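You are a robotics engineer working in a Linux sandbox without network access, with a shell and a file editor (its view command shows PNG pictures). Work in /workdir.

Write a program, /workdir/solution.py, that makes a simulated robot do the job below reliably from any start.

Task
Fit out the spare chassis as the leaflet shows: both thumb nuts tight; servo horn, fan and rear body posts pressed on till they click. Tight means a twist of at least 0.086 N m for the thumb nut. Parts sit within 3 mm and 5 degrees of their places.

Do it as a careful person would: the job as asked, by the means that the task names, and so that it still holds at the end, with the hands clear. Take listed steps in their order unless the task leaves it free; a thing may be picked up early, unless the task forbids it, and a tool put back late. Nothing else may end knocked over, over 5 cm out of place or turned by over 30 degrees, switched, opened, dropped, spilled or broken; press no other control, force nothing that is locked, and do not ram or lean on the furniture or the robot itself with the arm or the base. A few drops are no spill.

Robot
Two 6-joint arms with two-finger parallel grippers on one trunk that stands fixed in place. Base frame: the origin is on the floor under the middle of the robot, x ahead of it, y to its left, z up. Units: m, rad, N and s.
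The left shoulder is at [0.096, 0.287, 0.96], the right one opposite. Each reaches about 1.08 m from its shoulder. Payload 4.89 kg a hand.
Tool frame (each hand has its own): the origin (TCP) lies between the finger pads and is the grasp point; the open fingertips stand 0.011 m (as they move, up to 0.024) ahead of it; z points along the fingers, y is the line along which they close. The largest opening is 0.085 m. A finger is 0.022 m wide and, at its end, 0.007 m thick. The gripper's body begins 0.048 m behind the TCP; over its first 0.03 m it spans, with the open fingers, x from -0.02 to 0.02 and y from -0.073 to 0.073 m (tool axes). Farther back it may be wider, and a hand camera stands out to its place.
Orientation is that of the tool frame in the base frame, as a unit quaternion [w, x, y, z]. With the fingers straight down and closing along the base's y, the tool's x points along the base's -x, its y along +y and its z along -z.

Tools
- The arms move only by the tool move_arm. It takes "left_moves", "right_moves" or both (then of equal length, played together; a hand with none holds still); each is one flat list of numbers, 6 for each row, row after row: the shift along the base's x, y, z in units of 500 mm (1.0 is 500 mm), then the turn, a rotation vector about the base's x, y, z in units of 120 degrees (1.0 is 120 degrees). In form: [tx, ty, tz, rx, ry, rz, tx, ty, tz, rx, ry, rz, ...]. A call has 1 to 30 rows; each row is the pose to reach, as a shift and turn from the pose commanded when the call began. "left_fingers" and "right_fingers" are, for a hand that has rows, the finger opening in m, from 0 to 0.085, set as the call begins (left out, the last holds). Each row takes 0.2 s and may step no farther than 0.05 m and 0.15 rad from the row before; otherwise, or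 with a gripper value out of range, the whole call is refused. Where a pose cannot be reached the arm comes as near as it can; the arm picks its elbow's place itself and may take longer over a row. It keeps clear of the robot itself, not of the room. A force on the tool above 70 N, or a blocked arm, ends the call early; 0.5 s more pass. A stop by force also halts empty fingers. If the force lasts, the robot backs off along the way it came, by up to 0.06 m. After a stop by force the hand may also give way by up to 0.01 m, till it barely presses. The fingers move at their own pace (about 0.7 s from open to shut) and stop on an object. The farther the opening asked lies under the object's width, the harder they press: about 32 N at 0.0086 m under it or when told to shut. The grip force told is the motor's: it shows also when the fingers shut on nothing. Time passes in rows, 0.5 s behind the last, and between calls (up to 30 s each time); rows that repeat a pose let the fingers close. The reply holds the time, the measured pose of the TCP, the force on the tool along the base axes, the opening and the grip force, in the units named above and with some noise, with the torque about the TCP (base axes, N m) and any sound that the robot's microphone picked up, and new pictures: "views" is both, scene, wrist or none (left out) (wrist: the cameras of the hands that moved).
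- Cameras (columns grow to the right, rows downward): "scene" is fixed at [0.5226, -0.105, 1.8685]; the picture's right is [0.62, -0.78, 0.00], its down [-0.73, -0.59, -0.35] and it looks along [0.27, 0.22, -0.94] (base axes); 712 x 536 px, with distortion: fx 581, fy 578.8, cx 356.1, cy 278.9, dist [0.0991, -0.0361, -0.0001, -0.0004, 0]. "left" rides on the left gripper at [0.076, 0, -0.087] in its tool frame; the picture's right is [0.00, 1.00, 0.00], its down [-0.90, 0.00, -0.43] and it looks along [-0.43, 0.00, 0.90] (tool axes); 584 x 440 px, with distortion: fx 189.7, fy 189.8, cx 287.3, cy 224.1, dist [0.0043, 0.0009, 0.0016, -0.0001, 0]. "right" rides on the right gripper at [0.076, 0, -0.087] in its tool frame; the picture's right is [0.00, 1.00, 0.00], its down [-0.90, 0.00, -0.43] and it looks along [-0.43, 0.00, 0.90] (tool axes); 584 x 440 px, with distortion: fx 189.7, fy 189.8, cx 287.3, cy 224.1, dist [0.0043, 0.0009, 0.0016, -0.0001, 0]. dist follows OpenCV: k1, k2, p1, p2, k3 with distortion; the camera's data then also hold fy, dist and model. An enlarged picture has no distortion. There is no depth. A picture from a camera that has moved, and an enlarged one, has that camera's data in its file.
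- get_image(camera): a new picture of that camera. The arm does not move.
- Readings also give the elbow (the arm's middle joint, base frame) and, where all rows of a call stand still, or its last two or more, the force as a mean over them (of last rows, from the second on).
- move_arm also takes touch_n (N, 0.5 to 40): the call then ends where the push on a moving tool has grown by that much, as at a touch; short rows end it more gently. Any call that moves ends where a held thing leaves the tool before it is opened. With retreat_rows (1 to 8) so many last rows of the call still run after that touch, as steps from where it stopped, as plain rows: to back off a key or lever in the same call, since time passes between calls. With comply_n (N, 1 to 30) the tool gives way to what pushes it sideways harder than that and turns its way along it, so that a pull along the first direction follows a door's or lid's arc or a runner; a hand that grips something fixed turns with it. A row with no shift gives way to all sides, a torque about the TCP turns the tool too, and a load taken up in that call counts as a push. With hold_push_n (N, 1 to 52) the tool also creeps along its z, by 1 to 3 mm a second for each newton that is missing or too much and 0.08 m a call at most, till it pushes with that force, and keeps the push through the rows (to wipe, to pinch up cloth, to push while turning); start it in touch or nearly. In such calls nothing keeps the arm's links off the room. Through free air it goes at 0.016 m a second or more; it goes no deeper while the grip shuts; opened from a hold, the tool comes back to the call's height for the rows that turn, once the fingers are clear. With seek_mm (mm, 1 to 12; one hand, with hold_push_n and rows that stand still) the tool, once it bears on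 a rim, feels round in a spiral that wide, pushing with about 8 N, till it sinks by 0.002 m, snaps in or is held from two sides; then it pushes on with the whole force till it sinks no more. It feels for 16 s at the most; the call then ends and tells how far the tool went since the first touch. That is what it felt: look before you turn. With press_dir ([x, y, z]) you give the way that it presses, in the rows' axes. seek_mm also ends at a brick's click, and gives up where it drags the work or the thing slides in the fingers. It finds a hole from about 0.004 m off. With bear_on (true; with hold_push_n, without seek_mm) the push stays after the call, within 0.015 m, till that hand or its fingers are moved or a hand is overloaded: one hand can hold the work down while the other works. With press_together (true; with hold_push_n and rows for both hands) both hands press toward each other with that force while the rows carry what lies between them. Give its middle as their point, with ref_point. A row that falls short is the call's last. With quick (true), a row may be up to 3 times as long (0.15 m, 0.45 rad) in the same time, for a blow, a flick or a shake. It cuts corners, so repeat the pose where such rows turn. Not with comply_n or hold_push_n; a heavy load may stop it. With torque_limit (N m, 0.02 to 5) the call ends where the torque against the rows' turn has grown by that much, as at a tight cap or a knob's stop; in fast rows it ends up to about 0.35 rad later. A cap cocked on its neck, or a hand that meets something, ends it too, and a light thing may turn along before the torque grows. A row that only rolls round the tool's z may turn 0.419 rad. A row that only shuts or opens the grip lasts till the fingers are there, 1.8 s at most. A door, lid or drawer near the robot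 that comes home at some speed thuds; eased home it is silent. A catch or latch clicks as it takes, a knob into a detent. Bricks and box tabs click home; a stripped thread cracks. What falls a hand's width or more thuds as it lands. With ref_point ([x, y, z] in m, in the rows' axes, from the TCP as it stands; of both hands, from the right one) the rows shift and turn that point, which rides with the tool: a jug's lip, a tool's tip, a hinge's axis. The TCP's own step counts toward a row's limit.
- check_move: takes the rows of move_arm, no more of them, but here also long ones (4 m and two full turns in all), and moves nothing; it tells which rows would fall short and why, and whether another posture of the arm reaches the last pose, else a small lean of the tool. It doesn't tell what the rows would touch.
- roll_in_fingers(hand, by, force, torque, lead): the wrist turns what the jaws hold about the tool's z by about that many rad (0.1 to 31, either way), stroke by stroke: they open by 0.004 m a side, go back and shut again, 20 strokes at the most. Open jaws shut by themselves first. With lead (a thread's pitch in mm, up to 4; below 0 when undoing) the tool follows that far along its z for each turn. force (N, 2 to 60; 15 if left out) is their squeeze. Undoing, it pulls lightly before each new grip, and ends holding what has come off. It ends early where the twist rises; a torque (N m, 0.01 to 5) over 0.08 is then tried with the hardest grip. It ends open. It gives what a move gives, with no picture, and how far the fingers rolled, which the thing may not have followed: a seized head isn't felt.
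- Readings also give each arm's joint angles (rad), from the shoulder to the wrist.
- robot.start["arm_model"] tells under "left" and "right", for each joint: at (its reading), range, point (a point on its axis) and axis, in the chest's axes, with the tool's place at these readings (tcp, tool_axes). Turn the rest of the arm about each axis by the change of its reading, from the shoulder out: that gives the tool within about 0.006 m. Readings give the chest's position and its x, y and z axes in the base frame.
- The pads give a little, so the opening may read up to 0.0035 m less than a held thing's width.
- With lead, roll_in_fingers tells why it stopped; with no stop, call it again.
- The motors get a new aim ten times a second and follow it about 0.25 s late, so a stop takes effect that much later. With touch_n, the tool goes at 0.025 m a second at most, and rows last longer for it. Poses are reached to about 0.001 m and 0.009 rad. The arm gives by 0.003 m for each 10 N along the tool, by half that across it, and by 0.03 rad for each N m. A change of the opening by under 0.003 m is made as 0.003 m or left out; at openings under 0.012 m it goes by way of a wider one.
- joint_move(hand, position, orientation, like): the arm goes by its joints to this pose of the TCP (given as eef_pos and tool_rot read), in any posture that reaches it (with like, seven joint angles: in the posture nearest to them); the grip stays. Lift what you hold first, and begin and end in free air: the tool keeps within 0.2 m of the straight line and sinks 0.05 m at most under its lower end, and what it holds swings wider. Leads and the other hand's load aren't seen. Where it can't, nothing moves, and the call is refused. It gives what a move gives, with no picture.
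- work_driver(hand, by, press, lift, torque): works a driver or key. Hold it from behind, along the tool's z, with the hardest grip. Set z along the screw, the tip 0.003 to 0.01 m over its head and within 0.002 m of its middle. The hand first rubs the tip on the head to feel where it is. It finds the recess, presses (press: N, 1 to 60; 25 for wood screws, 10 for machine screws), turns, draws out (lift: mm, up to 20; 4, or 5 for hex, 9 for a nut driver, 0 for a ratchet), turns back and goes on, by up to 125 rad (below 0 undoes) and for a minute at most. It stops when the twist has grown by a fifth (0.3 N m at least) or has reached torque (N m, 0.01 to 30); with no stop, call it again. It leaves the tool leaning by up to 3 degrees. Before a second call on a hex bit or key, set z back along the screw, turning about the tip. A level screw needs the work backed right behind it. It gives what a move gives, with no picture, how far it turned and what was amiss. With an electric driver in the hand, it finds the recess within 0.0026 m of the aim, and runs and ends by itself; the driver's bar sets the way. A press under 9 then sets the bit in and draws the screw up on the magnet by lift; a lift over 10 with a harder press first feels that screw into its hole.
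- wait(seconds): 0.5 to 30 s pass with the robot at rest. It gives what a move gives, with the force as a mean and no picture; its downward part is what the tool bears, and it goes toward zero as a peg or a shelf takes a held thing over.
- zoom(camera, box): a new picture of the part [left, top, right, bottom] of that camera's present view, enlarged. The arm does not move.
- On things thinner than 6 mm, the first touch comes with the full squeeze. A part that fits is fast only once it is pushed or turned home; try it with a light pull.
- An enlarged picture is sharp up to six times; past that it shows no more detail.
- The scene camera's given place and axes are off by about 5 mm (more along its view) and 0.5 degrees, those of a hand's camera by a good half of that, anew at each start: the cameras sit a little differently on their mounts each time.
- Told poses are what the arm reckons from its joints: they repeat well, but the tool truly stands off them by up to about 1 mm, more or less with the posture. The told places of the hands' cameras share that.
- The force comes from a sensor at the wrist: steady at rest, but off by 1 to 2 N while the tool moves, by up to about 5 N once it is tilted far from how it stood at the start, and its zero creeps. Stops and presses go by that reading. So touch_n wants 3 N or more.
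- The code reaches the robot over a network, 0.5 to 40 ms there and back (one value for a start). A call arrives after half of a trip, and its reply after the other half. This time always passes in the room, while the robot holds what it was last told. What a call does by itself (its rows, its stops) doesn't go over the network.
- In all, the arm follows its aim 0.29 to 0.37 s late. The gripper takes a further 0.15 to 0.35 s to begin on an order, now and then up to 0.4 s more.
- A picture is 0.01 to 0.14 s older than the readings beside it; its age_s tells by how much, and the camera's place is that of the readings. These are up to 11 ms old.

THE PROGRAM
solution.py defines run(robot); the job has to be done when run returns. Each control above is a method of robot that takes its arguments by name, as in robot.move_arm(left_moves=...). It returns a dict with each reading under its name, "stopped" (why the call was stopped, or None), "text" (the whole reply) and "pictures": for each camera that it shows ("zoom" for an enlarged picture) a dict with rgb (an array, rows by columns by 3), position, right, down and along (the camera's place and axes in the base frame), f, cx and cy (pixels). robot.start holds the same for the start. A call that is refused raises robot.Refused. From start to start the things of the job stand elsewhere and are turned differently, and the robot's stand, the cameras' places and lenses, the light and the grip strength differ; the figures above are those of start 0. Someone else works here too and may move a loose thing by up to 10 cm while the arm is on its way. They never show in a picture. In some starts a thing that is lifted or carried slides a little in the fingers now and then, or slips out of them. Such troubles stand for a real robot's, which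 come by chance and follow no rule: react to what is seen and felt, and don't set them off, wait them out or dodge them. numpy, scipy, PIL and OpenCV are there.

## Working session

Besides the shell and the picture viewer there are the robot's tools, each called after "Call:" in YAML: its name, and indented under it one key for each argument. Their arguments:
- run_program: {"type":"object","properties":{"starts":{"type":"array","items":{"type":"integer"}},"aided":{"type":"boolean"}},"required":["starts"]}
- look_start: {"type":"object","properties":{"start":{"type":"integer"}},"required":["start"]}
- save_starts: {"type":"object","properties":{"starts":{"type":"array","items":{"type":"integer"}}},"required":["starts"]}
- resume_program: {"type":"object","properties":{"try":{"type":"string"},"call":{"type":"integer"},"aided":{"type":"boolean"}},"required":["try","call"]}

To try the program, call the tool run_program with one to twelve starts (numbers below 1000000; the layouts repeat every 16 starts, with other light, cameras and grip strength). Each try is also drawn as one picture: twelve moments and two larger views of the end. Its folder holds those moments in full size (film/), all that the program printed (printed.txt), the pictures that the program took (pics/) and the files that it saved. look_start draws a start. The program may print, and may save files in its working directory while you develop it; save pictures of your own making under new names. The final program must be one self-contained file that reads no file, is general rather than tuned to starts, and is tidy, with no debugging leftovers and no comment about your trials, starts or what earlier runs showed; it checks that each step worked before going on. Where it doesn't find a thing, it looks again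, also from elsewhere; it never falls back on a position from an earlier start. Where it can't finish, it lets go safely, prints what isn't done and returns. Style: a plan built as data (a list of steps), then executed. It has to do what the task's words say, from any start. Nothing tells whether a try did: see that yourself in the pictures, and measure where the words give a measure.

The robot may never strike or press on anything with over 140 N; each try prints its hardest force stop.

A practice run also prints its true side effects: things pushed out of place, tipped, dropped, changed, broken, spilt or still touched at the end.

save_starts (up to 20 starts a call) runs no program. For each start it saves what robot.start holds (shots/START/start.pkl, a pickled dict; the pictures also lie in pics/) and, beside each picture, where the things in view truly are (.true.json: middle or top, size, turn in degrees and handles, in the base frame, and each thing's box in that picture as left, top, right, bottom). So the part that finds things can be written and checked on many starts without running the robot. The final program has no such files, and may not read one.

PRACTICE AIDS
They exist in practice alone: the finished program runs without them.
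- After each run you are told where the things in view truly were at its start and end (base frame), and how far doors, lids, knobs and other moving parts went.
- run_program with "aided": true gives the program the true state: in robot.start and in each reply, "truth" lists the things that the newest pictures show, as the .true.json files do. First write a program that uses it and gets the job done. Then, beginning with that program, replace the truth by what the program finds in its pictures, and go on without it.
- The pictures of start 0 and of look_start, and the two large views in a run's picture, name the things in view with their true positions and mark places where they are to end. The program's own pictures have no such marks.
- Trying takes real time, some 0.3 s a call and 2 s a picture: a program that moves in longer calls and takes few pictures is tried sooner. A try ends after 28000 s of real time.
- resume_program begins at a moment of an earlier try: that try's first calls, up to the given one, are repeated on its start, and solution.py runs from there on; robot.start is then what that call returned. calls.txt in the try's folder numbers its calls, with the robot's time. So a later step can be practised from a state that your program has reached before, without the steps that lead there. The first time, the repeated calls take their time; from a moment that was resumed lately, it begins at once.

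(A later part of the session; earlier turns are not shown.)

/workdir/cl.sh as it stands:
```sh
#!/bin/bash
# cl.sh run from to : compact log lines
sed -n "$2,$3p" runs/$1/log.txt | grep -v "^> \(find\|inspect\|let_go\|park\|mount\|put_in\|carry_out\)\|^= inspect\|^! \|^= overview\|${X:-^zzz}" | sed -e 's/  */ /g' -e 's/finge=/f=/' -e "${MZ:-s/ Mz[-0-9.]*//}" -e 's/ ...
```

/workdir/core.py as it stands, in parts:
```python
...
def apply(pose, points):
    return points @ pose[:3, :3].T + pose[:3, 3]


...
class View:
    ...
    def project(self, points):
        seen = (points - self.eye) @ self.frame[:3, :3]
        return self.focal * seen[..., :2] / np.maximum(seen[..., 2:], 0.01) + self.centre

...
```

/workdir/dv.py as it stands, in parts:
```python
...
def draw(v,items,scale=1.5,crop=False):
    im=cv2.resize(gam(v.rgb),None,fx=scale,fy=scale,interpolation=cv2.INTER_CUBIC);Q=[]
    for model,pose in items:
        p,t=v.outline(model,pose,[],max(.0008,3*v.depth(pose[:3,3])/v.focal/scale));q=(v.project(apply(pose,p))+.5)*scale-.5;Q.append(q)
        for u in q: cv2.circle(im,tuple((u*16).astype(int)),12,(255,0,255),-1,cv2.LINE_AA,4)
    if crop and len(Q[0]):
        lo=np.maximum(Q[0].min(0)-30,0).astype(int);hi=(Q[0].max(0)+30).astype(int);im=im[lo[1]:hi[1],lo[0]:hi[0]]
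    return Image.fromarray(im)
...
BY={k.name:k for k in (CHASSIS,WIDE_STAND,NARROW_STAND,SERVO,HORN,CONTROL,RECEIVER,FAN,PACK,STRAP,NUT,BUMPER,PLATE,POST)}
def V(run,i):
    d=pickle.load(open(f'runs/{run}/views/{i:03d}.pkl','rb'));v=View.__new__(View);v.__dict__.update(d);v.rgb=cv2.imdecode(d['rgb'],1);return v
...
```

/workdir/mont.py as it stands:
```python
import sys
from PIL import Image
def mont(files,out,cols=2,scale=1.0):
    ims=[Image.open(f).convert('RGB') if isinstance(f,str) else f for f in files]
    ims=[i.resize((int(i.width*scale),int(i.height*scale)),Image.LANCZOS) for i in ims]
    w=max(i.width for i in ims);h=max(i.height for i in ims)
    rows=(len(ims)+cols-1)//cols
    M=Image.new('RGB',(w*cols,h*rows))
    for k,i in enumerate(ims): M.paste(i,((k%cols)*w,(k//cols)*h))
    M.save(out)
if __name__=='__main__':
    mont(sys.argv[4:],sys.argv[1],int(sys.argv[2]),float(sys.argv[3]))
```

Call:
run_program:
  starts: [35,41,47,34,36,37,38,39,42,43,45,46]
  aided: true

```text
start 35: the program ran to its end; ended at 1365 s after 797 calls; force stops 0; side effects: none; picture: runs/027_start35/film.png
truly, at the start (base frame, m): spare chassis middle [0.824, 0.277, 0.776], turned -91.0 degrees; saddle pack middle [0.658, -0.106, 0.751], turned 100.0 degrees; saddle pack middle [0.643, 0.031, 0.751], turned 168.0 degrees; battery strap middle [0.909, 0.055, 0.746], turned -179.0 degrees; steering servo middle [0.634, 0.523, 0.76], turned -124.0 degrees; radio receiver middle [0.966, 0.361, 0.748], turned 7.0 degrees; speed control middle [0.659, 0.158, 0.75], turned -149.0 degrees; foam bumper middle [1.014, 0.527, 0.751], turned -174.0 degrees; bumper plate middle [0.794, 0.682, 0.746], turned 132.0 degrees; thumb nut middle [0.754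, -0.02, 0.76], turned -90.0 degrees; body post middle [0.842, -0.02, 0.779], turned -90.0 degrees; thumb nut middle [0.839, 0.011, 0.751], turned -87.0 degrees; body post middle [0.886, -0.02, 0.779], turned -90.0 degrees; servo horn middle [0.745, 0.51, 0.761], turned -90.0 degrees; cooling fan middle [0.984, -0.035, 0.746], turned 136.0 degrees
truly, at the end (base frame, m): spare chassis middle [0.822, 0.276, 0.776], turned -91.0 degrees; saddle pack middle [0.776, 0.297, 0.754], turned -91.0 degrees; saddle pack middle [0.775, 0.225, 0.754], turned 89.0 degrees; battery strap middle [0.775, 0.262, 0.771], turned -92.0 degrees; steering servo middle [0.869, 0.326, 0.763], turned -91.0 degrees; radio receiver middle [0.867, 0.275, 0.751], turned -91.0 degrees; speed control middle [0.866, 0.227, 0.753], turned 89.0 degrees; foam bumper middle [0.826, 0.439, 0.754], turned -92.0 degrees; bumper plate middle [0.826, 0.435, 0.771], turned 179.0 degrees; thumb nut middle [0.774, 0.18, 0.774], turned -153.0 degrees; body post middle [0.842, -0.02, 0.779], turned -90.0 degrees; thumb nut middle [0.777, 0.342, 0.774], turned 160.0 degrees; body post middle [0.845, 0.102, 0.805], turned -87.0 degrees; servo horn middle [0.86, 0.336, 0.785], turned -92.0 degrees; cooling fan middle [0.866, 0.227, 0.767], turned 88.0 degrees
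At the battery side body post: there is no way to take the body post.
At the battery side body post: there is no way to take the body post.
At the battery side body post: there is no way to take the body post.
At the battery side body post: there is no way to take the body post.
 **horn -1,1,-2 y-1 T0; **post -1,53,-1 y0 T0
failed ['battery side body post'] real 2720 cpu 301 robot 1365 calls 796

start 41: the program ran to its end; ended at 1575 s after 848 calls; force stops 0; side effects: none; picture: runs/027_start41/film.png
truly, at the start (base frame, m): spare chassis middle [0.811, 0.178, 0.776], turned -92.0 degrees; saddle pack middle [0.82, -0.293, 0.751], turned -58.0 degrees; saddle pack middle [1.046, -0.15, 0.751], turned -47.0 degrees; battery strap middle [0.791, -0.04, 0.748], turned 167.0 degrees; steering servo middle [0.675, 0.503, 0.76], turned 62.0 degrees; radio receiver middle [0.968, 0.159, 0.748], turned -95.0 degrees; speed control middle [0.954, 0.261, 0.75], turned 154.0 degrees; foam bumper middle [0.971, 0.496, 0.751], turned -95.0 degrees; bumper plate middle [0.951, 0.368, 0.746], turned -108.0 degrees; thumb nut middle [0.754, -0.12, 0.76], turned -90.0 degrees; body post middle [0.842, -0.12, 0.779], turned -90.0 degrees; thumb nut middle [0.798, -0.12, 0.76], turned -90.0 degrees; body post middle [0.886, -0.12, 0.779], turned -90.0 degrees; servo horn middle [0.745, 0.41, 0.761], turned -90.0 degrees; cooling fan middle [0.961, 0.027, 0.746], turned 134.0 degrees
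truly, at the end (base frame, m): spare chassis middle [0.81, 0.174, 0.776], turned -92.0 degrees; saddle pack middle [0.763, 0.123, 0.754], turned 88.0 degrees; saddle pack middle [0.764, 0.195, 0.754], turned -92.0 degrees; battery strap middle [0.763, 0.159, 0.771], turned 88.0 degrees; steering servo middle [0.857, 0.223, 0.763], turned -91.0 degrees; radio receiver middle [0.855, 0.171, 0.751], turned 89.0 degrees; speed control middle [0.854, 0.124, 0.753], turned 88.0 degrees; foam bumper middle [0.815, 0.336, 0.754], turned -92.0 degrees; bumper plate middle [0.815, 0.332, 0.771], turned 179.0 degrees; thumb nut middle [0.761, 0.078, 0.774], turned -83.0 degrees; body post middle [0.778, 0.001, 0.805], turned -70.0 degrees; thumb nut middle [0.766, 0.24, 0.774], turned -163.0 degrees; body post middle [0.832, -0.001, 0.805], turned -91.0 degrees; servo horn middle [0.849, 0.233, 0.785], turned -92.0 degrees; cooling fan middle [0.854, 0.124, 0.767], turned 88.0 degrees
At the foam bumper: the foam bumper slipped out of the fingers.
At the foam bumper: the foam bumper does not sit in its place.
At the foam bumper: there is no way to take the foam bumper.
At the foam bumper: there is no way to take the foam bumper.
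 **horn -0,1,-2 y0 T0
failed ['foam bumper'] real 3025 cpu 427 robot 1575 calls 847

start 47: the program ran to its end; ended at 1824 s after 1030 calls; force stops 0; side effects: none; picture: runs/027_start47/film.png
truly, at the start (base frame, m): spare chassis middle [0.791, 0.068, 0.776], turned -92.0 degrees; saddle pack middle [0.72, -0.43, 0.751], turned -25.0 degrees; saddle pack middle [0.954, -0.284, 0.751], turned 15.0 degrees; battery strap middle [0.82, -0.181, 0.762], turned 0.0 degrees; steering servo middle [0.806, 0.422, 0.76], turned -65.0 degrees; radio receiver middle [0.645, 0.248, 0.748], turned -178.0 degrees; speed control middle [1.0, 0.06, 0.75], turned -164.0 degrees; foam bumper middle [0.97, 0.283, 0.751], turned 0.0 degrees; bumper plate middle [0.961, 0.469, 0.746], turned 103.0 degrees; thumb nut middle [0.775, -0.225, 0.754], turned -102.0 degrees; body post middle [0.842, -0.22, 0.779], turned -90.0 degrees; thumb nut middle [0.81, -0.223, 0.755], turned -96.0 degrees; body post middle [0.886, -0.22, 0.779], turned -90.0 degrees; servo horn middle [0.745, 0.31, 0.761], turned -90.0 degrees; cooling fan middle [0.964, -0.042, 0.746], turned 164.0 degrees
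truly, at the end (base frame, m): spare chassis middle [0.79, 0.067, 0.776], turned -92.0 degrees; saddle pack middle [0.744, 0.088, 0.754], turned 88.0 degrees; saddle pack middle [0.742, 0.016, 0.754], turned 88.0 degrees; battery strap middle [0.742, 0.053, 0.772], turned 88.0 degrees; steering servo middle [0.836, 0.116, 0.763], turned -91.0 degrees; radio receiver middle [0.834, 0.065, 0.751], turned 88.0 degrees; speed control middle [0.834, 0.017, 0.753], turned 88.0 degrees; foam bumper middle [0.794, 0.23, 0.754], turned -92.0 degrees; bumper plate middle [0.795, 0.225, 0.771], turned 178.0 degrees; thumb nut middle [0.74, -0.028, 0.774], turned 88.0 degrees; body post middle [0.757, -0.106, 0.805], turned -87.0 degrees; thumb nut middle [0.745, 0.134, 0.774], turned 98.0 degrees; body post middle [0.811, -0.108, 0.805], turned -87.0 degrees; servo horn middle [0.828, 0.127, 0.785], turned -93.0 degrees; cooling fan middle [0.834, 0.017, 0.767], turned 88.0 degrees
At the fan: the fan does not click.
At the rear thumb nut: the nut does not take the thread this way up.
At the foam bumper: the foam bumper is not in the fingers as it was.
 **horn -1,-0,-2 y-1 T0
failed [] real 3403 cpu 361 robot 1824 calls 1029

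start 34: the program ran to its end; ended at 1375 s after 834 calls; force stops 0; side effects: none; picture: runs/027_start34/film.png
truly, at the start (base frame, m): spare chassis middle [0.705, 0.163, 0.776], turned 90.0 degrees; saddle pack middle [0.766, -0.258, 0.751], turned 101.0 degrees; saddle pack middle [0.876, 0.071, 0.751], turned -90.0 degrees; battery strap middle [0.82, -0.081, 0.762], turned 0.0 degrees; steering servo middle [0.65, 0.502, 0.76], turned -133.0 degrees; radio receiver middle [0.948, -0.014, 0.748], turned 29.0 degrees; speed control middle [0.971, -0.081, 0.75], turned -8.0 degrees; foam bumper middle [0.86, 0.564, 0.751], turned -37.0 degrees; bumper plate middle [0.921, 0.347, 0.746], turned -66.0 degrees; thumb nut middle [0.767, -0.129, 0.751], turned -89.0 degrees; body post middle [0.842, -0.12, 0.779], turned -90.0 degrees; thumb nut middle [0.798, -0.12, 0.76], turned -90.0 degrees; body post middle [0.886, -0.12, 0.779], turned -90.0 degrees; servo horn middle [0.745, 0.41, 0.761], turned -90.0 degrees; cooling fan middle [0.974, -0.265, 0.746], turned -174.0 degrees
truly, at the end (base frame, m): spare chassis middle [0.704, 0.162, 0.776], turned 91.0 degrees; saddle pack middle [0.75, 0.143, 0.754], turned -89.0 degrees; saddle pack middle [0.75, 0.215, 0.754], turned -90.0 degrees; battery strap middle [0.75, 0.179, 0.771], turned -90.0 degrees; steering servo middle [0.659, 0.113, 0.763], turned 91.0 degrees; radio receiver middle [0.659, 0.164, 0.751], turned -89.0 degrees; speed control middle [0.659, 0.211, 0.753], turned 91.0 degrees; foam bumper middle [0.705, 0.0, 0.754], turned 91.0 degrees; bumper plate middle [0.706, 0.005, 0.771], turned 0.0 degrees; thumb nut middle [0.749, 0.26, 0.774], turned -159.0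 degrees; body post middle [0.729, 0.337, 0.805], turned -47.0 degrees; thumb nut middle [0.751, 0.098, 0.774], turned 145.0 degrees; body post middle [0.675, 0.336, 0.805], turned -62.0 degrees; servo horn middle [0.668, 0.102, 0.785], turned 88.0 degrees; cooling fan middle [0.659, 0.211, 0.767], turned -89.0 degrees
At the servo horn: the left arm did not arrive (stopped in row 20 (left hand): the held thing left the tool; the commanded pose is now the measured one).
At the receiver: the receiver is no longer where it was.
At the foam bumper: the left arm did not arrive (stopped in row 4 (left hand): the held thing left the tool; the commanded pose is now the measured one).
 **horn 1,1,-2 y-3 T0
failed [] real 2744 cpu 302 robot 1375 calls 833

start 36: the program ran to its end; ended at 1113 s after 338 calls; force stops 0; side effects: none; picture: runs/027_start36/film.png
truly, at the start (base frame, m): spare chassis middle [0.748, 0.054, 0.776], turned -96.0 degrees; saddle pack middle [0.627, -0.276, 0.751], turned -91.0 degrees; saddle pack middle [0.892, -0.293, 0.751], turned -136.0 degrees; battery strap middle [0.773, -0.361, 0.746], turned 87.0 degrees; steering servo middle [0.667, 0.344, 0.76], turned -14.0 degrees; radio receiver middle [0.946, 0.221, 0.748], turned 91.0 degrees; speed control middle [0.979, 0.344, 0.75], turned -45.0 degrees; foam bumper middle [0.941, 0.464, 0.751], turned -165.0 degrees; bumper plate middle [0.801, 0.357, 0.75], turned 82.0 degrees; thumb nut middle [0.765, -0.205, 0.751], turned -101.0 degrees; body post middle [0.842, -0.22, 0.779], turned -90.0 degrees; thumb nut middle [0.811, -0.206, 0.751], turned -98.0 degrees; body post middle [0.886, -0.22, 0.779], turned -90.0 degrees; servo horn middle [0.745,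 0.31, 0.761], turned -90.0 degrees; cooling fan middle [0.967, 0.093, 0.746], turned -3.0 degrees
truly, at the end (base frame, m): spare chassis middle [0.748, 0.054, 0.776], turned -96.0 degrees; saddle pack middle [0.627, -0.276, 0.751], turned -91.0 degrees; saddle pack middle [0.892, -0.293, 0.751], turned -136.0 degrees; battery strap middle [0.773, -0.361, 0.746], turned 87.0 degrees; steering servo middle [0.871, 0.091, 0.75], turned -89.0 degrees; radio receiver middle [0.946, 0.221, 0.748], turned 91.0 degrees; speed control middle [0.979, 0.344, 0.75], turned -45.0 degrees; foam bumper middle [0.941, 0.464, 0.751], turned -165.0 degrees; bumper plate middle [0.801, 0.357, 0.75], turned 82.0 degrees; thumb nut middle [0.765, -0.205, 0.751], turned -101.0 degrees; body post middle [0.842, -0.22, 0.779], turned -90.0 degrees; thumb nut middle [0.811, -0.206, 0.751], turned -98.0 degrees; body post middle [0.886, -0.22, 0.779], turned -90.0 degrees; servo horn middle [0.745, 0.31, 0.761], turned -90.0 degrees; cooling fan middle [0.967, 0.093, 0.746], turned -3.0 degrees; leaflet middle [1.113, 0.011, 0.873], turned -91.0 degrees
At the steering servo: the left arm did not arrive (stopped in row 4 (left hand): the held thing left the tool; the commanded pose is now the measured one).
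At the steering servo: the left arm did not arrive (stopped in row 2 (left hand): the held thing left the tool; the commanded pose is now the measured one).
At the steering servo: the steering servo was not found.
At the steering servo: the steering servo was not found.
~~~~~~~~~~~
ValueError: matmul: Input operand 0 does not have enough dimensions (has 0, gufunc core with signature (n?,k),(k,m?)->(n?,m?) requires 1)

failed ['steering servo'] real 2862 cpu 942 robot 1113 calls 338

start 37: the program ran to its end; ended at 1278 s after 775 calls; force stops 0; side effects: none; picture: runs/027_start37/film.png
truly, at the start (base frame, m): spare chassis middle [0.788, 0.293, 0.776], turned -91.0 degrees; saddle pack middle [0.803, -0.118, 0.751], turned -135.0 degrees; saddle pack middle [0.788, -0.229, 0.751], turned -10.0 degrees; battery strap middle [0.842, 0.066, 0.746], turned -174.0 degrees; steering servo middle [0.783, 0.642, 0.76], turned -110.0 degrees; radio receiver middle [0.977, 0.48, 0.748], turned -144.0 degrees; speed control middle [1.002, -0.006, 0.75], turned 59.0 degrees; foam bumper middle [0.986, 0.594, 0.751], turned -141.0 degrees; bumper plate middle [0.959, 0.342, 0.746], turned -169.0 degrees; thumb nut middle [0.759, -0.005, 0.751], turned -87.0 degrees; body post middle [0.842, -0.02, 0.779], turned -90.0 degrees; thumb nut middle [0.811, 0.008, 0.751], turned -91.0 degrees; body post middle [0.886, -0.02, 0.779], turned -90.0 degrees; servo horn middle [0.745, 0.51, 0.761], turned -90.0 degrees; cooling fan middle [0.953, 0.197, 0.746], turned -177.0 degrees
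truly, at the end (base frame, m): spare chassis middle [0.786, 0.292, 0.776], turned -91.0 degrees; saddle pack middle [0.74, 0.313, 0.754], turned -91.0 degrees; saddle pack middle [0.738, 0.241, 0.754], turned 89.0 degrees; battery strap middle [0.739, 0.278, 0.771], turned -91.0 degrees; steering servo middle [0.833, 0.341, 0.763], turned -91.0 degrees; radio receiver middle [0.977, 0.48, 0.748], turned -144.0 degrees; speed control middle [0.83, 0.243, 0.753], turned -91.0 degrees; foam bumper middle [0.79, 0.455, 0.754], turned -92.0 degrees; bumper plate middle [0.79, 0.451, 0.771], turned 179.0 degrees; thumb nut middle [0.738, 0.196, 0.774], turned 123.0 degrees; body post middle [0.809, 0.118, 0.805], turned -102.0 degrees; thumb nut middle [0.741, 0.358, 0.774], turned -155.0 degrees; body post middle [0.755, 0.119, 0.805], turned -84.0 degrees; servo horn middle [0.825, 0.349, 0.785], turned -76.0 degrees; cooling fan middle [0.83, 0.243, 0.767], turned 178.0 degrees
At the speed control: the speed control is no longer where it was.
At the receiver: the left arm has no free way.
At the receiver: the left arm has no free way.
At the receiver: the left arm has no free way.
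At the receiver: the left arm has no free way.
 **horn 2,2,-2 y15 T0; **receiver -192,143,-3 y-53 T0
failed ['receiver'] real 2555 cpu 282 robot 1278 calls 774

start 38: the program ran to its end; ended at 1197 s after 712 calls; force stops 0; side effects: none; picture: runs/027_start38/film.png
truly, at the start (base frame, m): spare chassis middle [0.665, 0.255, 0.776], turned -81.0 degrees; saddle pack middle [0.891, -0.097, 0.751], turned 157.0 degrees; saddle pack middle [0.659, -0.052, 0.751], turned -43.0 degrees; battery strap middle [0.96, -0.196, 0.746], turned -154.0 degrees; steering servo middle [0.975, 0.479, 0.76], turned -141.0 degrees; radio receiver middle [0.855, 0.343, 0.748], turned 80.0 degrees; speed control middle [0.888, 0.283, 0.75], turned -118.0 degrees; foam bumper middle [0.939, 0.694, 0.751], turned -23.0 degrees; bumper plate middle [0.941, 0.395, 0.746], turned 159.0 degrees; thumb nut middle [0.754, -0.02, 0.76], turned -90.0 degrees; body post middle [0.842, -0.02, 0.779], turned -90.0 degrees; thumb nut middle [0.787, 0.012, 0.751], turned -92.0 degrees; body post middle [0.886, -0.02, 0.779], turned -90.0 degrees; servo horn middle [0.745, 0.51, 0.761], turned -90.0 degrees; cooling fan middle [1.024, -0.001, 0.746], turned -99.0 degrees
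truly, at the end (base frame, m): spare chassis middle [0.664, 0.255, 0.776], turned -81.0 degrees; saddle pack middle [0.626, 0.196, 0.754], turned -81.0 degrees; saddle pack middle [0.614, 0.267, 0.754], turned -81.0 degrees; battery strap middle [0.619, 0.231, 0.771], turned -81.0 degrees; steering servo middle [0.701, 0.311, 0.763], turned -81.0 degrees; radio receiver middle [0.708, 0.261, 0.751], turned -81.0 degrees; speed control middle [0.716, 0.213, 0.753], turned 99.0 degrees; foam bumper middle [0.639, 0.415, 0.754], turned -81.0 degrees; bumper plate middle [0.639, 0.41, 0.771], turned -171.0 degrees; thumb nut middle [0.633, 0.152, 0.774], turned -100.0 degrees; body post middle [0.717, 0.087, 0.805], turned -80.0 degrees; thumb nut middle [0.608, 0.312, 0.774], turned -30.0 degrees; body post middle [0.664, 0.078, 0.805], turned -85.0 degrees; servo horn middle [0.69, 0.32, 0.785], turned -81.0 degrees; cooling fan middle [0.716, 0.213, 0.767], turned -171.0 degrees
all in place
failed [] real 2389 cpu 243 robot 1197 calls 711

start 39: the program ran to its end; ended at 1562 s after 923 calls; force stops 0; side effects: none; picture: runs/027_start39/film.png
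truly, at the start (base frame, m): spare chassis middle [0.746, 0.267, 0.776], turned 86.0 degrees; saddle pack middle [0.845, -0.214, 0.751], turned 88.0 degrees; saddle pack middle [0.923, -0.1, 0.751], turned -40.0 degrees; battery strap middle [0.717, -0.129, 0.746], turned -70.0 degrees; steering servo middle [0.643, 0.563, 0.76], turned -156.0 degrees; radio receiver middle [0.944, 0.315, 0.748], turned 178.0 degrees; speed control middle [0.9, 0.459, 0.75], turned -109.0 degrees; foam bumper middle [1.045, 0.511, 0.751], turned 132.0 degrees; bumper plate middle [0.795, 0.7, 0.746], turned -74.0 degrees; thumb nut middle [0.754, -0.02, 0.76], turned -90.0 degrees; body post middle [0.842, -0.02, 0.779], turned -90.0 degrees; thumb nut middle [0.806, 0.0, 0.751], turned -86.0 degrees; body post middle [0.886, -0.02, 0.779], turned -90.0 degrees; servo horn middle [0.745, 0.51, 0.761], turned -90.0 degrees; cooling fan middle [0.891, 0.137, 0.746], turned -110.0 degrees
truly, at the end (base frame, m): spare chassis middle [0.745, 0.266, 0.776], turned 86.0 degrees; saddle pack middle [0.789, 0.243, 0.754], turned 86.0 degrees; saddle pack middle [0.795, 0.314, 0.754], turned 85.0 degrees; battery strap middle [0.793, 0.278, 0.772], turned 85.0 degrees; steering servo middle [0.696, 0.219, 0.763], turned 86.0 degrees; radio receiver middle [0.7, 0.271, 0.751], turned -95.0 degrees; speed control middle [0.704, 0.318, 0.753], turned -94.0 degrees; foam bumper middle [0.732, 0.104, 0.754], turned 85.0 degrees; bumper plate middle [0.733, 0.108, 0.771], turned 176.0 degrees; thumb nut middle [0.798, 0.359, 0.774], turned -95.0 degrees; body post middle [0.785, 0.437, 0.805], turned -59.0 degrees; thumb nut middle [0.786, 0.197, 0.774], turned 61.0 degrees; body post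 middle [0.731, 0.441, 0.805], turned -50.0 degrees; servo horn middle [0.704, 0.209, 0.785], turned 86.0 degrees; cooling fan middle [0.704, 0.318, 0.767], turned -94.0 degrees
At the servo horn: the servo horn does not go into its place.
At the rear battery pack: the battery pack is no longer where it was.
 **horn 0,1,-2 y0 T0
failed [] real 3103 cpu 329 robot 1562 calls 922

start 42: the program ran to its end; ended at 1372 s after 790 calls; force stops 0; side effects: none; picture: runs/027_start42/film.png
truly, at the start (base frame, m): spare chassis middle [0.713, 0.144, 0.776], turned -86.0 degrees; saddle pack middle [0.742, -0.235, 0.751], turned -8.0 degrees; saddle pack middle [0.963, -0.045, 0.751], turned 88.0 degrees; battery strap middle [0.874, 0.062, 0.746], turned 79.0 degrees; steering servo middle [0.923, 0.537, 0.76], turned 45.0 degrees; radio receiver middle [0.657, 0.369, 0.748], turned -65.0 degrees; speed control middle [0.91, 0.23, 0.75], turned 141.0 degrees; foam bumper middle [1.037, 0.463, 0.751], turned -91.0 degrees; bumper plate middle [0.791, 0.509, 0.746], turned -61.0 degrees; thumb nut middle [0.754, -0.17, 0.76], turned -90.0 degrees; body post middle [0.842, -0.17, 0.779], turned -90.0 degrees; thumb nut middle [0.8, -0.147, 0.751], turned -89.0 degrees; body post middle [0.886, -0.17, 0.779], turned -90.0 degrees; servo horn middle [0.745, 0.36, 0.761], turned -90.0 degrees; cooling fan middle [0.958, 0.141, 0.746], turned -4.0 degrees
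truly, at the end (base frame, m): spare chassis middle [0.71, 0.143, 0.776], turned -86.0 degrees; saddle pack middle [0.662, 0.159, 0.754], turned 94.0 degrees; saddle pack middle [0.668, 0.088, 0.754], turned 95.0 degrees; battery strap middle [0.664, 0.123, 0.771], turned 94.0 degrees; steering servo middle [0.751, 0.196, 0.763], turned -86.0 degrees; radio receiver middle [0.755, 0.145, 0.751], turned -86.0 degrees; speed control middle [0.759, 0.098, 0.753], turned 94.0 degrees; foam bumper middle [0.697, 0.305, 0.754], turned -86.0 degrees; bumper plate middle [0.698, 0.3, 0.771], turned 4.0 degrees; thumb nut middle [0.671, 0.043, 0.774], turned -33.0 degrees; body post middle [0.75, -0.029, 0.805], turned -76.0 degrees; thumb nut middle [0.658, 0.204, 0.774], turned -163.0 degrees; body post middle [0.696, -0.033, 0.805], turned -79.0 degrees; servo horn middle [0.742, 0.206, 0.785], turned -87.0 degrees; cooling fan middle [0.759, 0.098, 0.767], turned -86.0 degrees
At the front battery pack: the battery pack does not sit in its place.
At the rear battery pack: the right arm did not arrive (stopped in row 5 (right hand): the held thing left the tool; the commanded pose is now the measured one).
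all in place
failed [] real 2811 cpu 309 robot 1372 calls 789

start 43: the program ran to its end; ended at 1310 s after 747 calls; force stops 0; side effects: none; picture: runs/027_start43/film.png
truly, at the start (base frame, m): spare chassis middle [0.75, 0.102, 0.776], turned -95.0 degrees; saddle pack middle [0.687, -0.278, 0.751], turned -140.0 degrees; saddle pack middle [0.853, -0.31, 0.751], turned -178.0 degrees; battery strap middle [0.82, -0.131, 0.762], turned 0.0 degrees; steering servo middle [0.676, 0.591, 0.76], turned -14.0 degrees; radio receiver middle [0.918, 0.507, 0.748], turned 18.0 degrees; speed control middle [0.978, -0.12, 0.75], turned -43.0 degrees; foam bumper middle [0.736, 0.435, 0.751], turned 97.0 degrees; bumper plate middle [0.982, 0.387, 0.746], turned 15.0 degrees; thumb nut middle [0.754, -0.17, 0.76], turned -90.0 degrees; body post middle [0.842, -0.17, 0.779], turned -90.0 degrees; thumb nut middle [0.798, -0.17, 0.76], turned -90.0 degrees; body post middle [0.886, -0.17, 0.779], turned -90.0 degrees; servo horn middle [0.745, 0.36, 0.761], turned -90.0 degrees; cooling fan middle [0.899, -0.02, 0.746], turned 177.0 degrees
truly, at the end (base frame, m): spare chassis middle [0.748, 0.102, 0.776], turned -95.0 degrees; saddle pack middle [0.697, 0.054, 0.754], turned -95.0 degrees; saddle pack middle [0.704, 0.126, 0.754], turned -95.0 degrees; battery strap middle [0.7, 0.09, 0.772], turned 85.0 degrees; steering servo middle [0.798, 0.148, 0.763], turned -95.0 degrees; radio receiver middle [0.793, 0.097, 0.751], turned -95.0 degrees; speed control middle [0.789, 0.049, 0.753], turned -95.0 degrees; foam bumper middle [0.764, 0.264, 0.754], turned -96.0 degrees; bumper plate middle [0.763, 0.259, 0.771], turned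 -5.0 degrees; thumb nut middle [0.693, 0.01, 0.774], turned 31.0 degrees; body post middle [0.759, -0.074, 0.805], turned -90.0 degrees; thumb nut middle [0.708, 0.171, 0.774], turned 173.0 degrees; body post middle [0.705, -0.069, 0.805], turned -69.0 degrees; servo horn middle [0.79, 0.158, 0.785], turned -94.0 degrees; cooling fan middle [0.789, 0.049, 0.767], turned -96.0 degrees
 **horn 1,1,-2 y1 T0
failed [] real 2584 cpu 267 robot 1310 calls 746

start 45: the program ran to its end; ended at 1323 s after 796 calls; force stops 0; side effects: none; picture: runs/027_start45/film.png
truly, at the start (base frame, m): spare chassis middle [0.711, 0.214, 0.776], turned -88.0 degrees; saddle pack middle [0.963, -0.246, 0.751], turned 53.0 degrees; saddle pack middle [0.872, 0.192, 0.751], turned -162.0 degrees; battery strap middle [0.735, -0.196, 0.746], turned -165.0 degrees; steering servo middle [0.7, 0.535, 0.76], turned -122.0 degrees; radio receiver middle [0.92, 0.448, 0.748], turned 141.0 degrees; speed control middle [0.994, 0.045, 0.75], turned 90.0 degrees; foam bumper middle [0.827, 0.611, 0.751], turned -121.0 degrees; bumper plate middle [0.975, 0.46, 0.746], turned 98.0 degrees; thumb nut middle [0.773, -0.08, 0.751], turned -93.0 degrees; body post middle [0.842, -0.07, 0.779], turned -90.0 degrees; thumb nut middle [0.798, -0.07, 0.76], turned -90.0 degrees; body post middle [0.886, -0.07, 0.779], turned -90.0 degrees; servo horn middle [0.745, 0.46, 0.761], turned -90.0 degrees; cooling fan middle [0.914, 0.112, 0.746], turned 153.0 degrees
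truly, at the end (base frame, m): spare chassis middle [0.71, 0.213, 0.776], turned -87.0 degrees; saddle pack middle [0.666, 0.159, 0.754], turned 92.0 degrees; saddle pack middle [0.662, 0.231, 0.754], turned 93.0 degrees; battery strap middle [0.663, 0.195, 0.772], turned -88.0 degrees; steering servo middle [0.752, 0.265, 0.763], turned -87.0 degrees; radio receiver middle [0.755, 0.215, 0.751], turned 93.0 degrees; speed control middle [0.757, 0.166, 0.753], turned -87.0 degrees; foam bumper middle [0.702, 0.376, 0.754], turned -87.0 degrees; bumper plate middle [0.703, 0.371, 0.771], turned 2.0 degrees; thumb nut middle [0.668, 0.114, 0.774], turned -125.0 degrees; body post middle [0.691, 0.038, 0.805], turned -77.0 degrees; thumb nut middle [0.66, 0.276, 0.774], turned 103.0 degrees; body post middle [0.745, 0.041, 0.805], turned -91.0 degrees; servo horn middle [0.743, 0.275, 0.785], turned -88.0 degrees; cooling fan middle [0.757, 0.166, 0.767], turned 93.0 degrees
At the foam bumper: the fingers met something on the way to the foam bumper.
all in place
failed [] real 2795 cpu 290 robot 1323 calls 795

start 46: the program ran to its end; ended at 1324 s after 794 calls; force stops 0; side effects: none; picture: runs/027_start46/film.png
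truly, at the start (base frame, m): spare chassis middle [0.817, 0.147, 0.776], turned -96.0 degrees; saddle pack middle [0.957, -0.217, 0.751], turned -131.0 degrees; saddle pack middle [0.646, -0.128, 0.751], turned 154.0 degrees; battery strap middle [0.82, -0.081, 0.762], turned 0.0 degrees; steering servo middle [0.645, 0.383, 0.76], turned -18.0 degrees; radio receiver middle [1.002, 0.516, 0.748], turned 179.0 degrees; speed control middle [0.999, -0.051, 0.75], turned -118.0 degrees; foam bumper middle [0.791, 0.539, 0.751], turned 168.0 degrees; bumper plate middle [0.655, 0.168, 0.746], turned 80.0 degrees; thumb nut middle [0.754, -0.12, 0.76], turned -90.0 degrees; body post middle [0.842, -0.12, 0.779], turned -90.0 degrees; thumb nut middle [0.798, -0.12, 0.76], turned -90.0 degrees; body post middle [0.886, -0.12, 0.779], turned -90.0 degrees; servo horn middle [0.745, 0.41, 0.761], turned -90.0 degrees; cooling fan middle [0.99, 0.062, 0.746], turned 8.0 degrees
truly, at the end (base frame, m): spare chassis middle [0.816, 0.146, 0.776], turned -96.0 degrees; saddle pack middle [0.771, 0.171, 0.754], turned -96.0 degrees; saddle pack middle [0.765, 0.099, 0.754], turned -96.0 degrees; battery strap middle [0.767, 0.135, 0.771], turned 84.0 degrees; steering servo middle [0.866, 0.192, 0.763], turned -96.0 degrees; radio receiver middle [0.86, 0.141, 0.751], turned 84.0 degrees; speed control middle [0.856, 0.094, 0.753], turned 84.0 degrees; foam bumper middle [0.832, 0.309, 0.754], turned -95.0 degrees; bumper plate middle [0.832, 0.304, 0.771], turned 175.0 degrees; thumb nut middle [0.776, 0.216, 0.774], turned 158.0 degrees; body post middle [0.772, -0.024, 0.805], turned -83.0 degrees; thumb nut middle [0.76, 0.054, 0.774], turned -24.0 degrees; body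 post middle [0.826, -0.029, 0.805], turned -73.0 degrees; servo horn middle [0.858, 0.202, 0.785], turned -95.0 degrees; cooling fan middle [0.856, 0.094, 0.767], turned -5.0 degrees
all in place
failed [] real 2690 cpu 300 robot 1324 calls 793
```

```bash
cd /workdir
for s in 34 35 36 37 38 39 41 42 43 45 46 47; do echo -n "$s "; awk '/^  #/{match($0,/-> \[[^]]*\]/); z=substr($0,RSTART+4,RLENGTH-5); k=split(z,a," "); Z=a[k]} /^> seat/{n=$5; on=($0~/horn|fan|post/); got=0; if(on) printf " | %s", n} /^> press_home/{printf " TOP"; on=1} on&&!got&&/^  left /{off=$2-Z; got=1} on&&got&&/touch=4.0|hold_=/{printf " %.1f%s", Z+off, ($0~/snap/?"*":"")} /^= seat|^> confirm|^! press/{on=0}' runs/027_start$s/log.txt; echo -n " || "; grep "confirmed servo horn" runs/027_start$s/log.txt | cut -d' ' -f6- | tr '\n' ' '; grep -o "horn [-0-9,]* y[-0-9]*" runs/027_start$s/log.txt | head -1; done
```

```text
34  | horn 0.2 -0.1 TOP 8.0 6.4* | fan 0.8 0.5 0.1 -0.4* | post -0.5 -0.6 -1.4* | post 0.0 -1.5* || shares [0.88 0.89] off 0.3 2.6 horn 1,1,-2 y-3
35  | horn 0.6 0.4 TOP 9.9 9.0 8.2* | fan 1.2 0.9 -0.3* | post 7.3 -0.3 -1.2* || shares [0.84 0.85] off 0.6 0.7 horn -1,1,-2 y-1
36  || 37  | horn 1.1 0.7 TOP 8.6 8.0 7.1* | fan 1.2 0.9 0.7 -0.3* | post 8.3 0.0 -1.1* | post || shares [0.71 0.71] off 1.0 0.3 horn 2,2,-2 y15
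38  | horn 0.9 0.7 TOP 9.6 8.2* | fan 1.1 0.9 0.6 -0.3* | post 9.0 5.4 -0.1* | post 0.0 -0.2 -0.4 -1.4* || shares [0.91 0.91] off 0.2 0.5 horn -0,-0,-2 y0
39  | horn 4.0 3.7 | horn 5.1 2.0 1.9 | horn 6.3 6.0 | horn 6.4 3.8 3.8 | horn 0.1 -0.3 TOP 8.6 8.1 7.2* | fan 1.2 1.0 0.8 -0.4* | post 0.3 0.1 -0.8* | post 0.7 0.5 -0.6* || shares [0.87 0.91] off 0.4 1.0 horn 0,1,-2 y0
41  | horn 0.0 -0.2 TOP 8.8 8.4 7.3* | fan 1.3 1.0 0.8 -0.1* | post 0.4 0.2 -1.0* | post 8.1 -0.7* || shares [0.79 0.79] off 0.3 0.6 horn -0,1,-2 y0
42  | horn 0.2 -0.1 TOP 8.1 7.5 6.5* | fan 1.2 1.1 -0.1* | post -0.6 -0.8 -1.9* | post -1.7 -1.8 -1.9 -2.9* || shares [0.85 0.85] off 0.1 1.0 horn -1,0,-2 y-1
43  | horn 0.1 -0.1 TOP 8.2 7.7 6.6* | fan 1.8 1.5 0.5* | post 0.1 -0.1 -0.2 -2.1* | post 6.5 -1.8 -2.6* || shares [0.89 0.87] off 0.4 1.8 horn 1,1,-2 y1
45  | horn 1.0 0.8 TOP 8.3 7.8 6.6* | fan 1.5 1.2 0.9 0.0* | post 8.5 8.4 8.3 -1.6* | post -0.3 -0.4 -1.4* || shares [0.87 0.85] off 0.3 0.2 horn -0,-0,-2 y-1
46  | horn 0.7 0.5 TOP 9.9 9.2 8.3* | fan 2.2 2.0 1.7 0.8* | post 0.1 0.0 -1.1* | post 0.1 -0.1 -0.2 -0.9* || shares [0.91 0.91] off 0.5 0.5 horn 0,-0,-2 y1
47  | horn 3.0 1.2 TOP 9.6 9.1 8.0* | fan 2.3 2.1 1.9 -0.4 TOP 10.3 9.8 9.6 9.4 9.2 | fan 0.4 0.0 -1.1* | post 8.2 8.2 8.1 -2.1* | post 0.0 -0.2 -1.6* || shares [0.87 0.87] off 0.2 1.5 horn -1,-0,-2 y-1
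```

```bash
cd /workdir && a=$(grep -n "STATE 1 " runs/027_start37/log.txt | cut -d: -f1); b=$(grep -n "STATE 2 " runs/027_start37/log.txt | cut -d: -f1); MZ='s/zzz//' W=150 X="^  view" ./cl.sh 027_start37 $((a+8)) $b
```

```text
 #82 154s m3 f=0.085 -> [754. 555.9 865.8] F[-0.1 0.2 0.4] Mz0.02 w84.9 g0 
 ~chassis 0.97 d[0.91 0.39 0.08] r[0.02 0.01 0.07] -> [789.3 277.8 740.4] T0.0 y-91.3
 ~narrow stand 0.66 d[-0.4 0.52 0.77] r[0.01 0.01 0.1 ] -> [800.1 511.3 740.8] T0.0 y0.1
= locate servo horn [754.4 509.8 757.6] T0.0 y-94.4 0.012 -> 0.928 [754.4 510.4 756.8] T0.0 y-89.7 
= route servo horn servo horn -> left c1.3 lean 0/0 w15/27/23 True [3s]
> pick servo horn left c1.3 lean 0/0 w15/27/23
 #85 161s m5 f=0.027 -> [758.6 510.3 834.8] F[0. 0.2 1.1] Mz0.02 w27.1 g0 
 fit pick servo horn 0.94 d[ 0.37 -0.17 -0.01] r[-0. -0.01 -0.1 ] -> [754.7 510.3 756.8] T0.0 y-89.8
 #88 163s m1 -> [759.1 510.5 819.5] F[-0.1 1.3 1.1] Mz0.03 w26.9 g0 
 #89 165s m7 touch=4 -> [759.1 510.4 784. ] F[-0.2 0.6 1.4] Mz0.00 w26.9 g0 
 #90 167s m2 f=0.0 -> [759.1 510.4 784. ] F[0. 0.9 1.5] Mz0.00 w15.2 g28 
 fit learn_held servo horn 0.94 d[ 0. -0.16 -0.01] r[-0.01 -0.01 -0.14] -> [754.5 510.5 756.9] T0.0 y-89.5
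> lift left servo horn servo horn
 #93 169s m4 -> [758.7 510.4 798.9] F[-0.5 1.1 0.1] Mz0.00 w14.7 g28 
= lift left servo horn servo horn -> True 
> line_up left servo horn servo horn [0. 0. 0.] T0.0 y-0.0
 #94 172s m6 -> [839.6 352.3 853.8] F[-0.2 1. 0.6] Mz0.01 w14.5 g28 
 held servo horn 0.61/0.64 d[-0.64 0.02 -0.02] r[ 0.01 0.09 -0.17]
 ~chassis 0.88 d[-0.62 -0.25 -0.33] r[-0.04 0.02 -0.05] -> [788.7 277.5 740. ] T0.0 y-91.4
 ~servo 0.75 d[-0.28 -0.22 0.05] r[-0.14 0.01 -0.5 ] -> [834.9 342.7 743.2] T0.0 y-91.2
 #97 176s m1 -> [838.5 352.5 817.8] F[0.2 0.5 0.2] Mz0.03 w14.5 g28 
 held servo horn 0.73/0.75 d[ 0.01 -0. 0.02] r[-0. 0.11 -0.22]
 ~chassis 0.82 d[ 0.39 -0.13 0.18] r[ 0. -0.02 -0.01] -> [789.1 277.4 740.2] T0.0 y-91.4
 ~servo 0.68 d[-0.22 0.13 0.15] r[-0. 0.02 0.36] -> [835. 342.7 743.5] T0.0 y-90.8
 #100 179s m1 -> [839. 352.7 818.2] F[-0.4 0.7 0.8] Mz0.02 w14.5 g28 
> seat left servo horn servo horn False
 left 11.1
 #101 181s m5 touch=4.0 -> [839. 353. 808.2] F[-0.1 1.3 1.6] Mz0.01 w14.5 g28 TOUCH 
 #102 182s m4 hold_=10 -> [839.5 353. 807.8] F[-1.6 1.2 10.3] Mz0.01 w14.5 g28 
 held servo horn 0.74/0.74 d[0.06 0.03 0.01] r[ 0.01 0. -0.1 ]
 left 0.8
= seat left servo horn servo horn False -> True 
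 #105 186s m2 f=0.023 -> [838.9 352.7 807.6] F[-0.3 1.4 1.1] Mz0.03 w23.7 g0 
 #106 187s m3 -> [838.3 352.2 838.5] F[0. 0.7 0.3] Mz0.01 w23.7 g0 
 #107 188s m1 -> [838.5 352.2 843. ] F[-1. 0.9 0.4] Mz0.01 w23.7 g0 
> press_home left servo horn servo horn
 #108 190s m3 f=0.0022 -> [835. 352.9 836.6] F[-0.1 0.6 1.2] Mz0.02 w1.2 g0 
 #109 193s m8 touch=4.0 -> [835.1 352.8 815.7] F[-0.1 1.3 1.1] Mz0.01 w0.0 g6 TOUCH 
 #110 194s m4 hold_=16 -> [835.9 353.2 815.1] L1 F[-2.7 1.5 16.2] Mz0.02 w0.0 g19 
 #111 196s m4 hold_=22 -> [835.7 353.2 814.2] L1 F[-3.1 0.5 20.9] Mz0.03 w0.0 g18 heard: snap
 #112 197s m1 f=0.0322 -> [835.1 352.7 833.7] F[-0.4 1.3 0.7] Mz0.02 w32.0 g0 
 #113 198s m1 -> [835.3 353.7 843.4] L1 F[0.3 0.9 0.2] Mz0.01 w32.0 g0 
> confirm servo horn servo horn 0
 ~chassis 0.85 d[ 0.06 0.1 -0.4 ] r[-0. 0.02 -0.02] -> [789.1 277.5 739.8] T0.0 y-91.4
 confirmed servo horn shares [0.71 0.71] off 1.0 0.3
STATE 2 call 115
```

```bash
cd /workdir && export OMP_NUM_THREADS=1; cat hv.py; for s in 34 35 37 38 39 41 42 43 45 46 47; do echo -n "$s: "; awk '/learn_held servo horn/{printf "[%s ", W; n=3} /^  #/{match($0,/ w[0-9.]+ g[0-9]+/); W=substr($0,RSTART+2,RLENGTH-2); if(n>0){printf "%s ", W; n--}} /held servo horn share/&&!/learn/{printf "s%s ", $5}' runs/027_start$s/log.txt; echo; done; sed -n '/STATE 1 /,/STATE 2 /p' runs/027_start37/log.txt | grep "  view" | tr '\n' ' '; sed -n '/STATE 1 /,/STATE 2 /p' runs/027_start34/log.txt | grep "  view" | tr '\n' ' '
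```

```text
# hv.py run cols scale idx... : held part as believed before the fit
from dv import *
run=sys.argv[1];I=[]
for a in sys.argv[4:]:
    v=V(run,int(a));it=[(BY[n].model,v.hand@h) for n,p,h,s in v.things if h is not None]
    im=draw(v,it,float(sys.argv[3]),True);s=520/max(im.size);I.append(im.resize((int(im.size[0]*s),int(im.size[1]*s)),Image.LANCZOS))
mont(I,'v/a.png',int(sys.argv[2]))
34: [14.9 g31 14.9 g31 0.0 g25 84.9 g0 [14.3 g31 14.3 g31 14.3 g31 s0.58/0.66 14.3 g31 [14.9 g31 14.9 g31 14.9 g31 s0.96/0.97 14.9 g30 [14.9 g31 14.9 g31 14.9 g31 s0.89/0.89 14.9 g31 s0.91/0.93 s0.82/0.85 
35: [14.8 g27 14.8 g27 14.8 g27 s0.94/0.94 14.8 g26 s0.96/0.96 s0.92/0.94 
37: [15.2 g28 14.7 g28 14.5 g28 s0.61/0.64 14.5 g28 s0.73/0.75 s0.74/0.74 
38: [15.0 g29 15.0 g30 15.0 g28 s0.97/0.97 15.0 g28 s0.95/0.97 s0.88/0.93 
39: [14.9 g22 14.9 g22 14.9 g22 14.9 g22 s0.89/0.91 s0.88/0.90 s0.83/0.87 s0.88/0.91 s0.85/0.88 s0.59/0.85 s0.90/0.90 s0.87/0.88 s0.70/0.84 s0.86/0.86 s0.85/0.84 s0.41/0.43 s0.30/0.32 [14.9 g22 14.9 g22 14.9 g22 s0.90/0.91 14.9 g21 s0.88/0.89 s0.87/0.87 
41: [14.7 g28 14.7 g28 14.7 g28 s0.95/0.96 14.7 g28 s0.94/0.96 s0.95/0.95 
42: [14.7 g41 14.7 g41 14.7 g41 s0.96/0.98 14.7 g41 s0.97/0.98 s0.95/0.95 
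43: [14.8 g22 14.8 g22 14.8 g22 s0.98/0.98 14.8 g22 s0.97/0.97 s0.93/0.95 
45: [14.9 g28 14.9 g29 14.9 g28 s0.94/0.95 14.9 g29 s0.96/0.96 s0.93/0.94 
46: [14.8 g34 14.8 g34 14.8 g34 s0.99/0.99 14.8 g35 s0.99/0.99 s0.97/0.98 
47: [14.8 g22 14.8 g21 14.8 g22 s0.96/0.97 14.8 g22 s0.96/0.97 s0.95/0.95 
  view 22 zoom 5.7   view 23 zoom 5.3   view 24 zoom 6.0   view 25 zoom 3.2   view 26 zoom 3.6   view 27 zoom 3.1   view 28 zoom 3.0   view 29 zoom 3.9   view 20 zoom 5.9   view 21 zoom 5.9   view 22 zoom 5.9   view 23 zoom 3.2   view 24 zoom 6.0   view 25 zoom 5.3   view 26 zoom 6.0   view 27 zoom 3.2   view 28 zoom 3.0   view 29 zoom 5.4   view 30 zoom 4.8   view 31 zoom 6.0   view 32 zoom 3.2   view 33 zoom 3.0   view 34 zoom 6.0   view 35 zoom 5.7   view 36 zoom 6.0   view 37 zoom 3.2   view 38 zoom 3.3   view 39 zoom 3.2   view 40 zoom 3.0   view 41 zoom 4.5 
```

```bash
cd /workdir && export OMP_NUM_THREADS=1; cat > hv2.py <<'E'
# hv2.py cols name run:idx ... : around the thing as the same view remembers it
from dv import *
I=[]
for a in sys.argv[3:]:
    run,i=a.split(':');v=V(run,int(i));n,p,h,s=next(t for t in v.things if sys.argv[2] in t[0])
    if h is not None: p=v.hand@h
    k=BY[n];q=v.project(apply(p,k.corners));sc=260/np.ptp(q,axis=0).max();im=draw(v,[(k.model,p)],sc);c=(q.min(0)+q.max(0))/2*sc
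    I.append(im.crop((*(c-180).astype(int),*(c+180).astype(int))))
mont(I,'v/a.png',int(sys.argv[1]))
E
python3 hv2.py 4 horn 027_start37:{25,26,28,29} 027_start34:{37,39,40,41}; X="^  view\|^  #" ./cl.sh 027_start39 $(grep -n "STATE 1 " runs/027_start39/log.txt | cut -d: -f1) $(grep -n "STATE 2 " runs/027_start39/log.txt | cut -d: -f1) | grep "held\|~servo\|left [-0-9]\|locate" | head -32 | cut -c1-110
```

```text
= locate servo horn [753.9 509.1 757.6] T0.0 y-94.4 0.012 -> 0.972 [753.3 510.1 757.6] T0.0 y-89.7 
 fit learn_held servo horn 0.88 d[0.27 0.05 0.03] r[ 0. 0.02 -0.02] -> [753.9 510.2 757.9] T0.1 y-90.7
 held servo horn 0.89/0.91 d[ 0.05 -0.03 -0.01] r[ 0.01 0.07 -0.08]
 ~servo 0.70 d[-0.08 -0.05 0.2 ] r[0.16 0.03 0.49] -> [696.5 220.8 743.4] T0.0 y85.6
 held servo horn 0.88/0.90 d[-0. 0.03 -0.05] r[ 0.01 -0.05 -0.13]
 ~servo 0.63 d[-0.17 -0.3 0.04] r[-0.02 -0.01 0. ] -> [696.6 220.8 743.4] T0.0 y85.6
 left 11.1
 held servo horn 0.83/0.87 d[ 0.06 0.01 -0.04] r[ 0. -0.01 -0.06]
 left 4.2
 held servo horn 0.88/0.91 d[ 0.01 -0.04 0. ] r[0. 0.12 0.24]
 ~servo 0.71 d[ 0.67 -0.28 -0.05] r[0.03 0.02 0.06] -> [697. 220.5 743.3] T0.0 y85.6
 held servo horn 0.85/0.88 d[-0.04 0.03 -0.04] r[ 0. -0.06 -0.08]
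 ~servo 0.69 d[-0.04 -0.15 0.05] r[-0.03 -0.02 0.21] -> [697. 220.4 743.5] T0.0 y85.8
 left 11.4
 left 5.1
 held servo horn 0.59/0.85 d[ 1.43 0. -0.65] r[-0. 7.03 -0.02]
 left 2.4
 held servo horn 0.90/0.90 d[ 0.01 -0.03 0.05] r[0.01 0.13 0.22]
 ~servo 0.73 d[-0.27 0.13 -0.09] r[ 0.03 0.02 -0.45] -> [696.9 220.2 743.2] T0.0 y85.4
 held servo horn 0.87/0.88 d[-0.03 0.01 -0.03] r[ 0.01 -0.09 0.06]
 ~servo 0.73 d[0.08 0.02 0.11] r[-0.01 -0.01 0.1 ] -> [696.7 220.1 743.5] T0.0 y85.5
 left 11.4
 held servo horn 0.70/0.84 d[ 0.88 -0.01 -0.75] r[-0.01 2.87 0.1 ]
 left 6.5
 held servo horn 0.86/0.86 d[-0.03 -0.01 0.07] r[0.01 0.17 0.13]
 ~servo 0.72 d[-0.15 0.11 -0.13] r[-0.01 0.01 -0.31] -> [696.8 220.4 743.4] T0.0 y85.2
 held servo horn 0.85/0.84 d[-0.02 0. 0. ] r[ 0.01 -0.05 0.15]
 ~servo 0.74 d[ 0.03 -0.09 0.12] r[ 0.01 -0.01 0.05] -> [696.5 220.4 743.8] T0.0 y85.2
 left 11.1
 left 6.4
 held servo horn 0.41/0.43 d[ 0.15 -0.05 0.02] r[-0.02 -0.02 0.14]
 left 3.5
```

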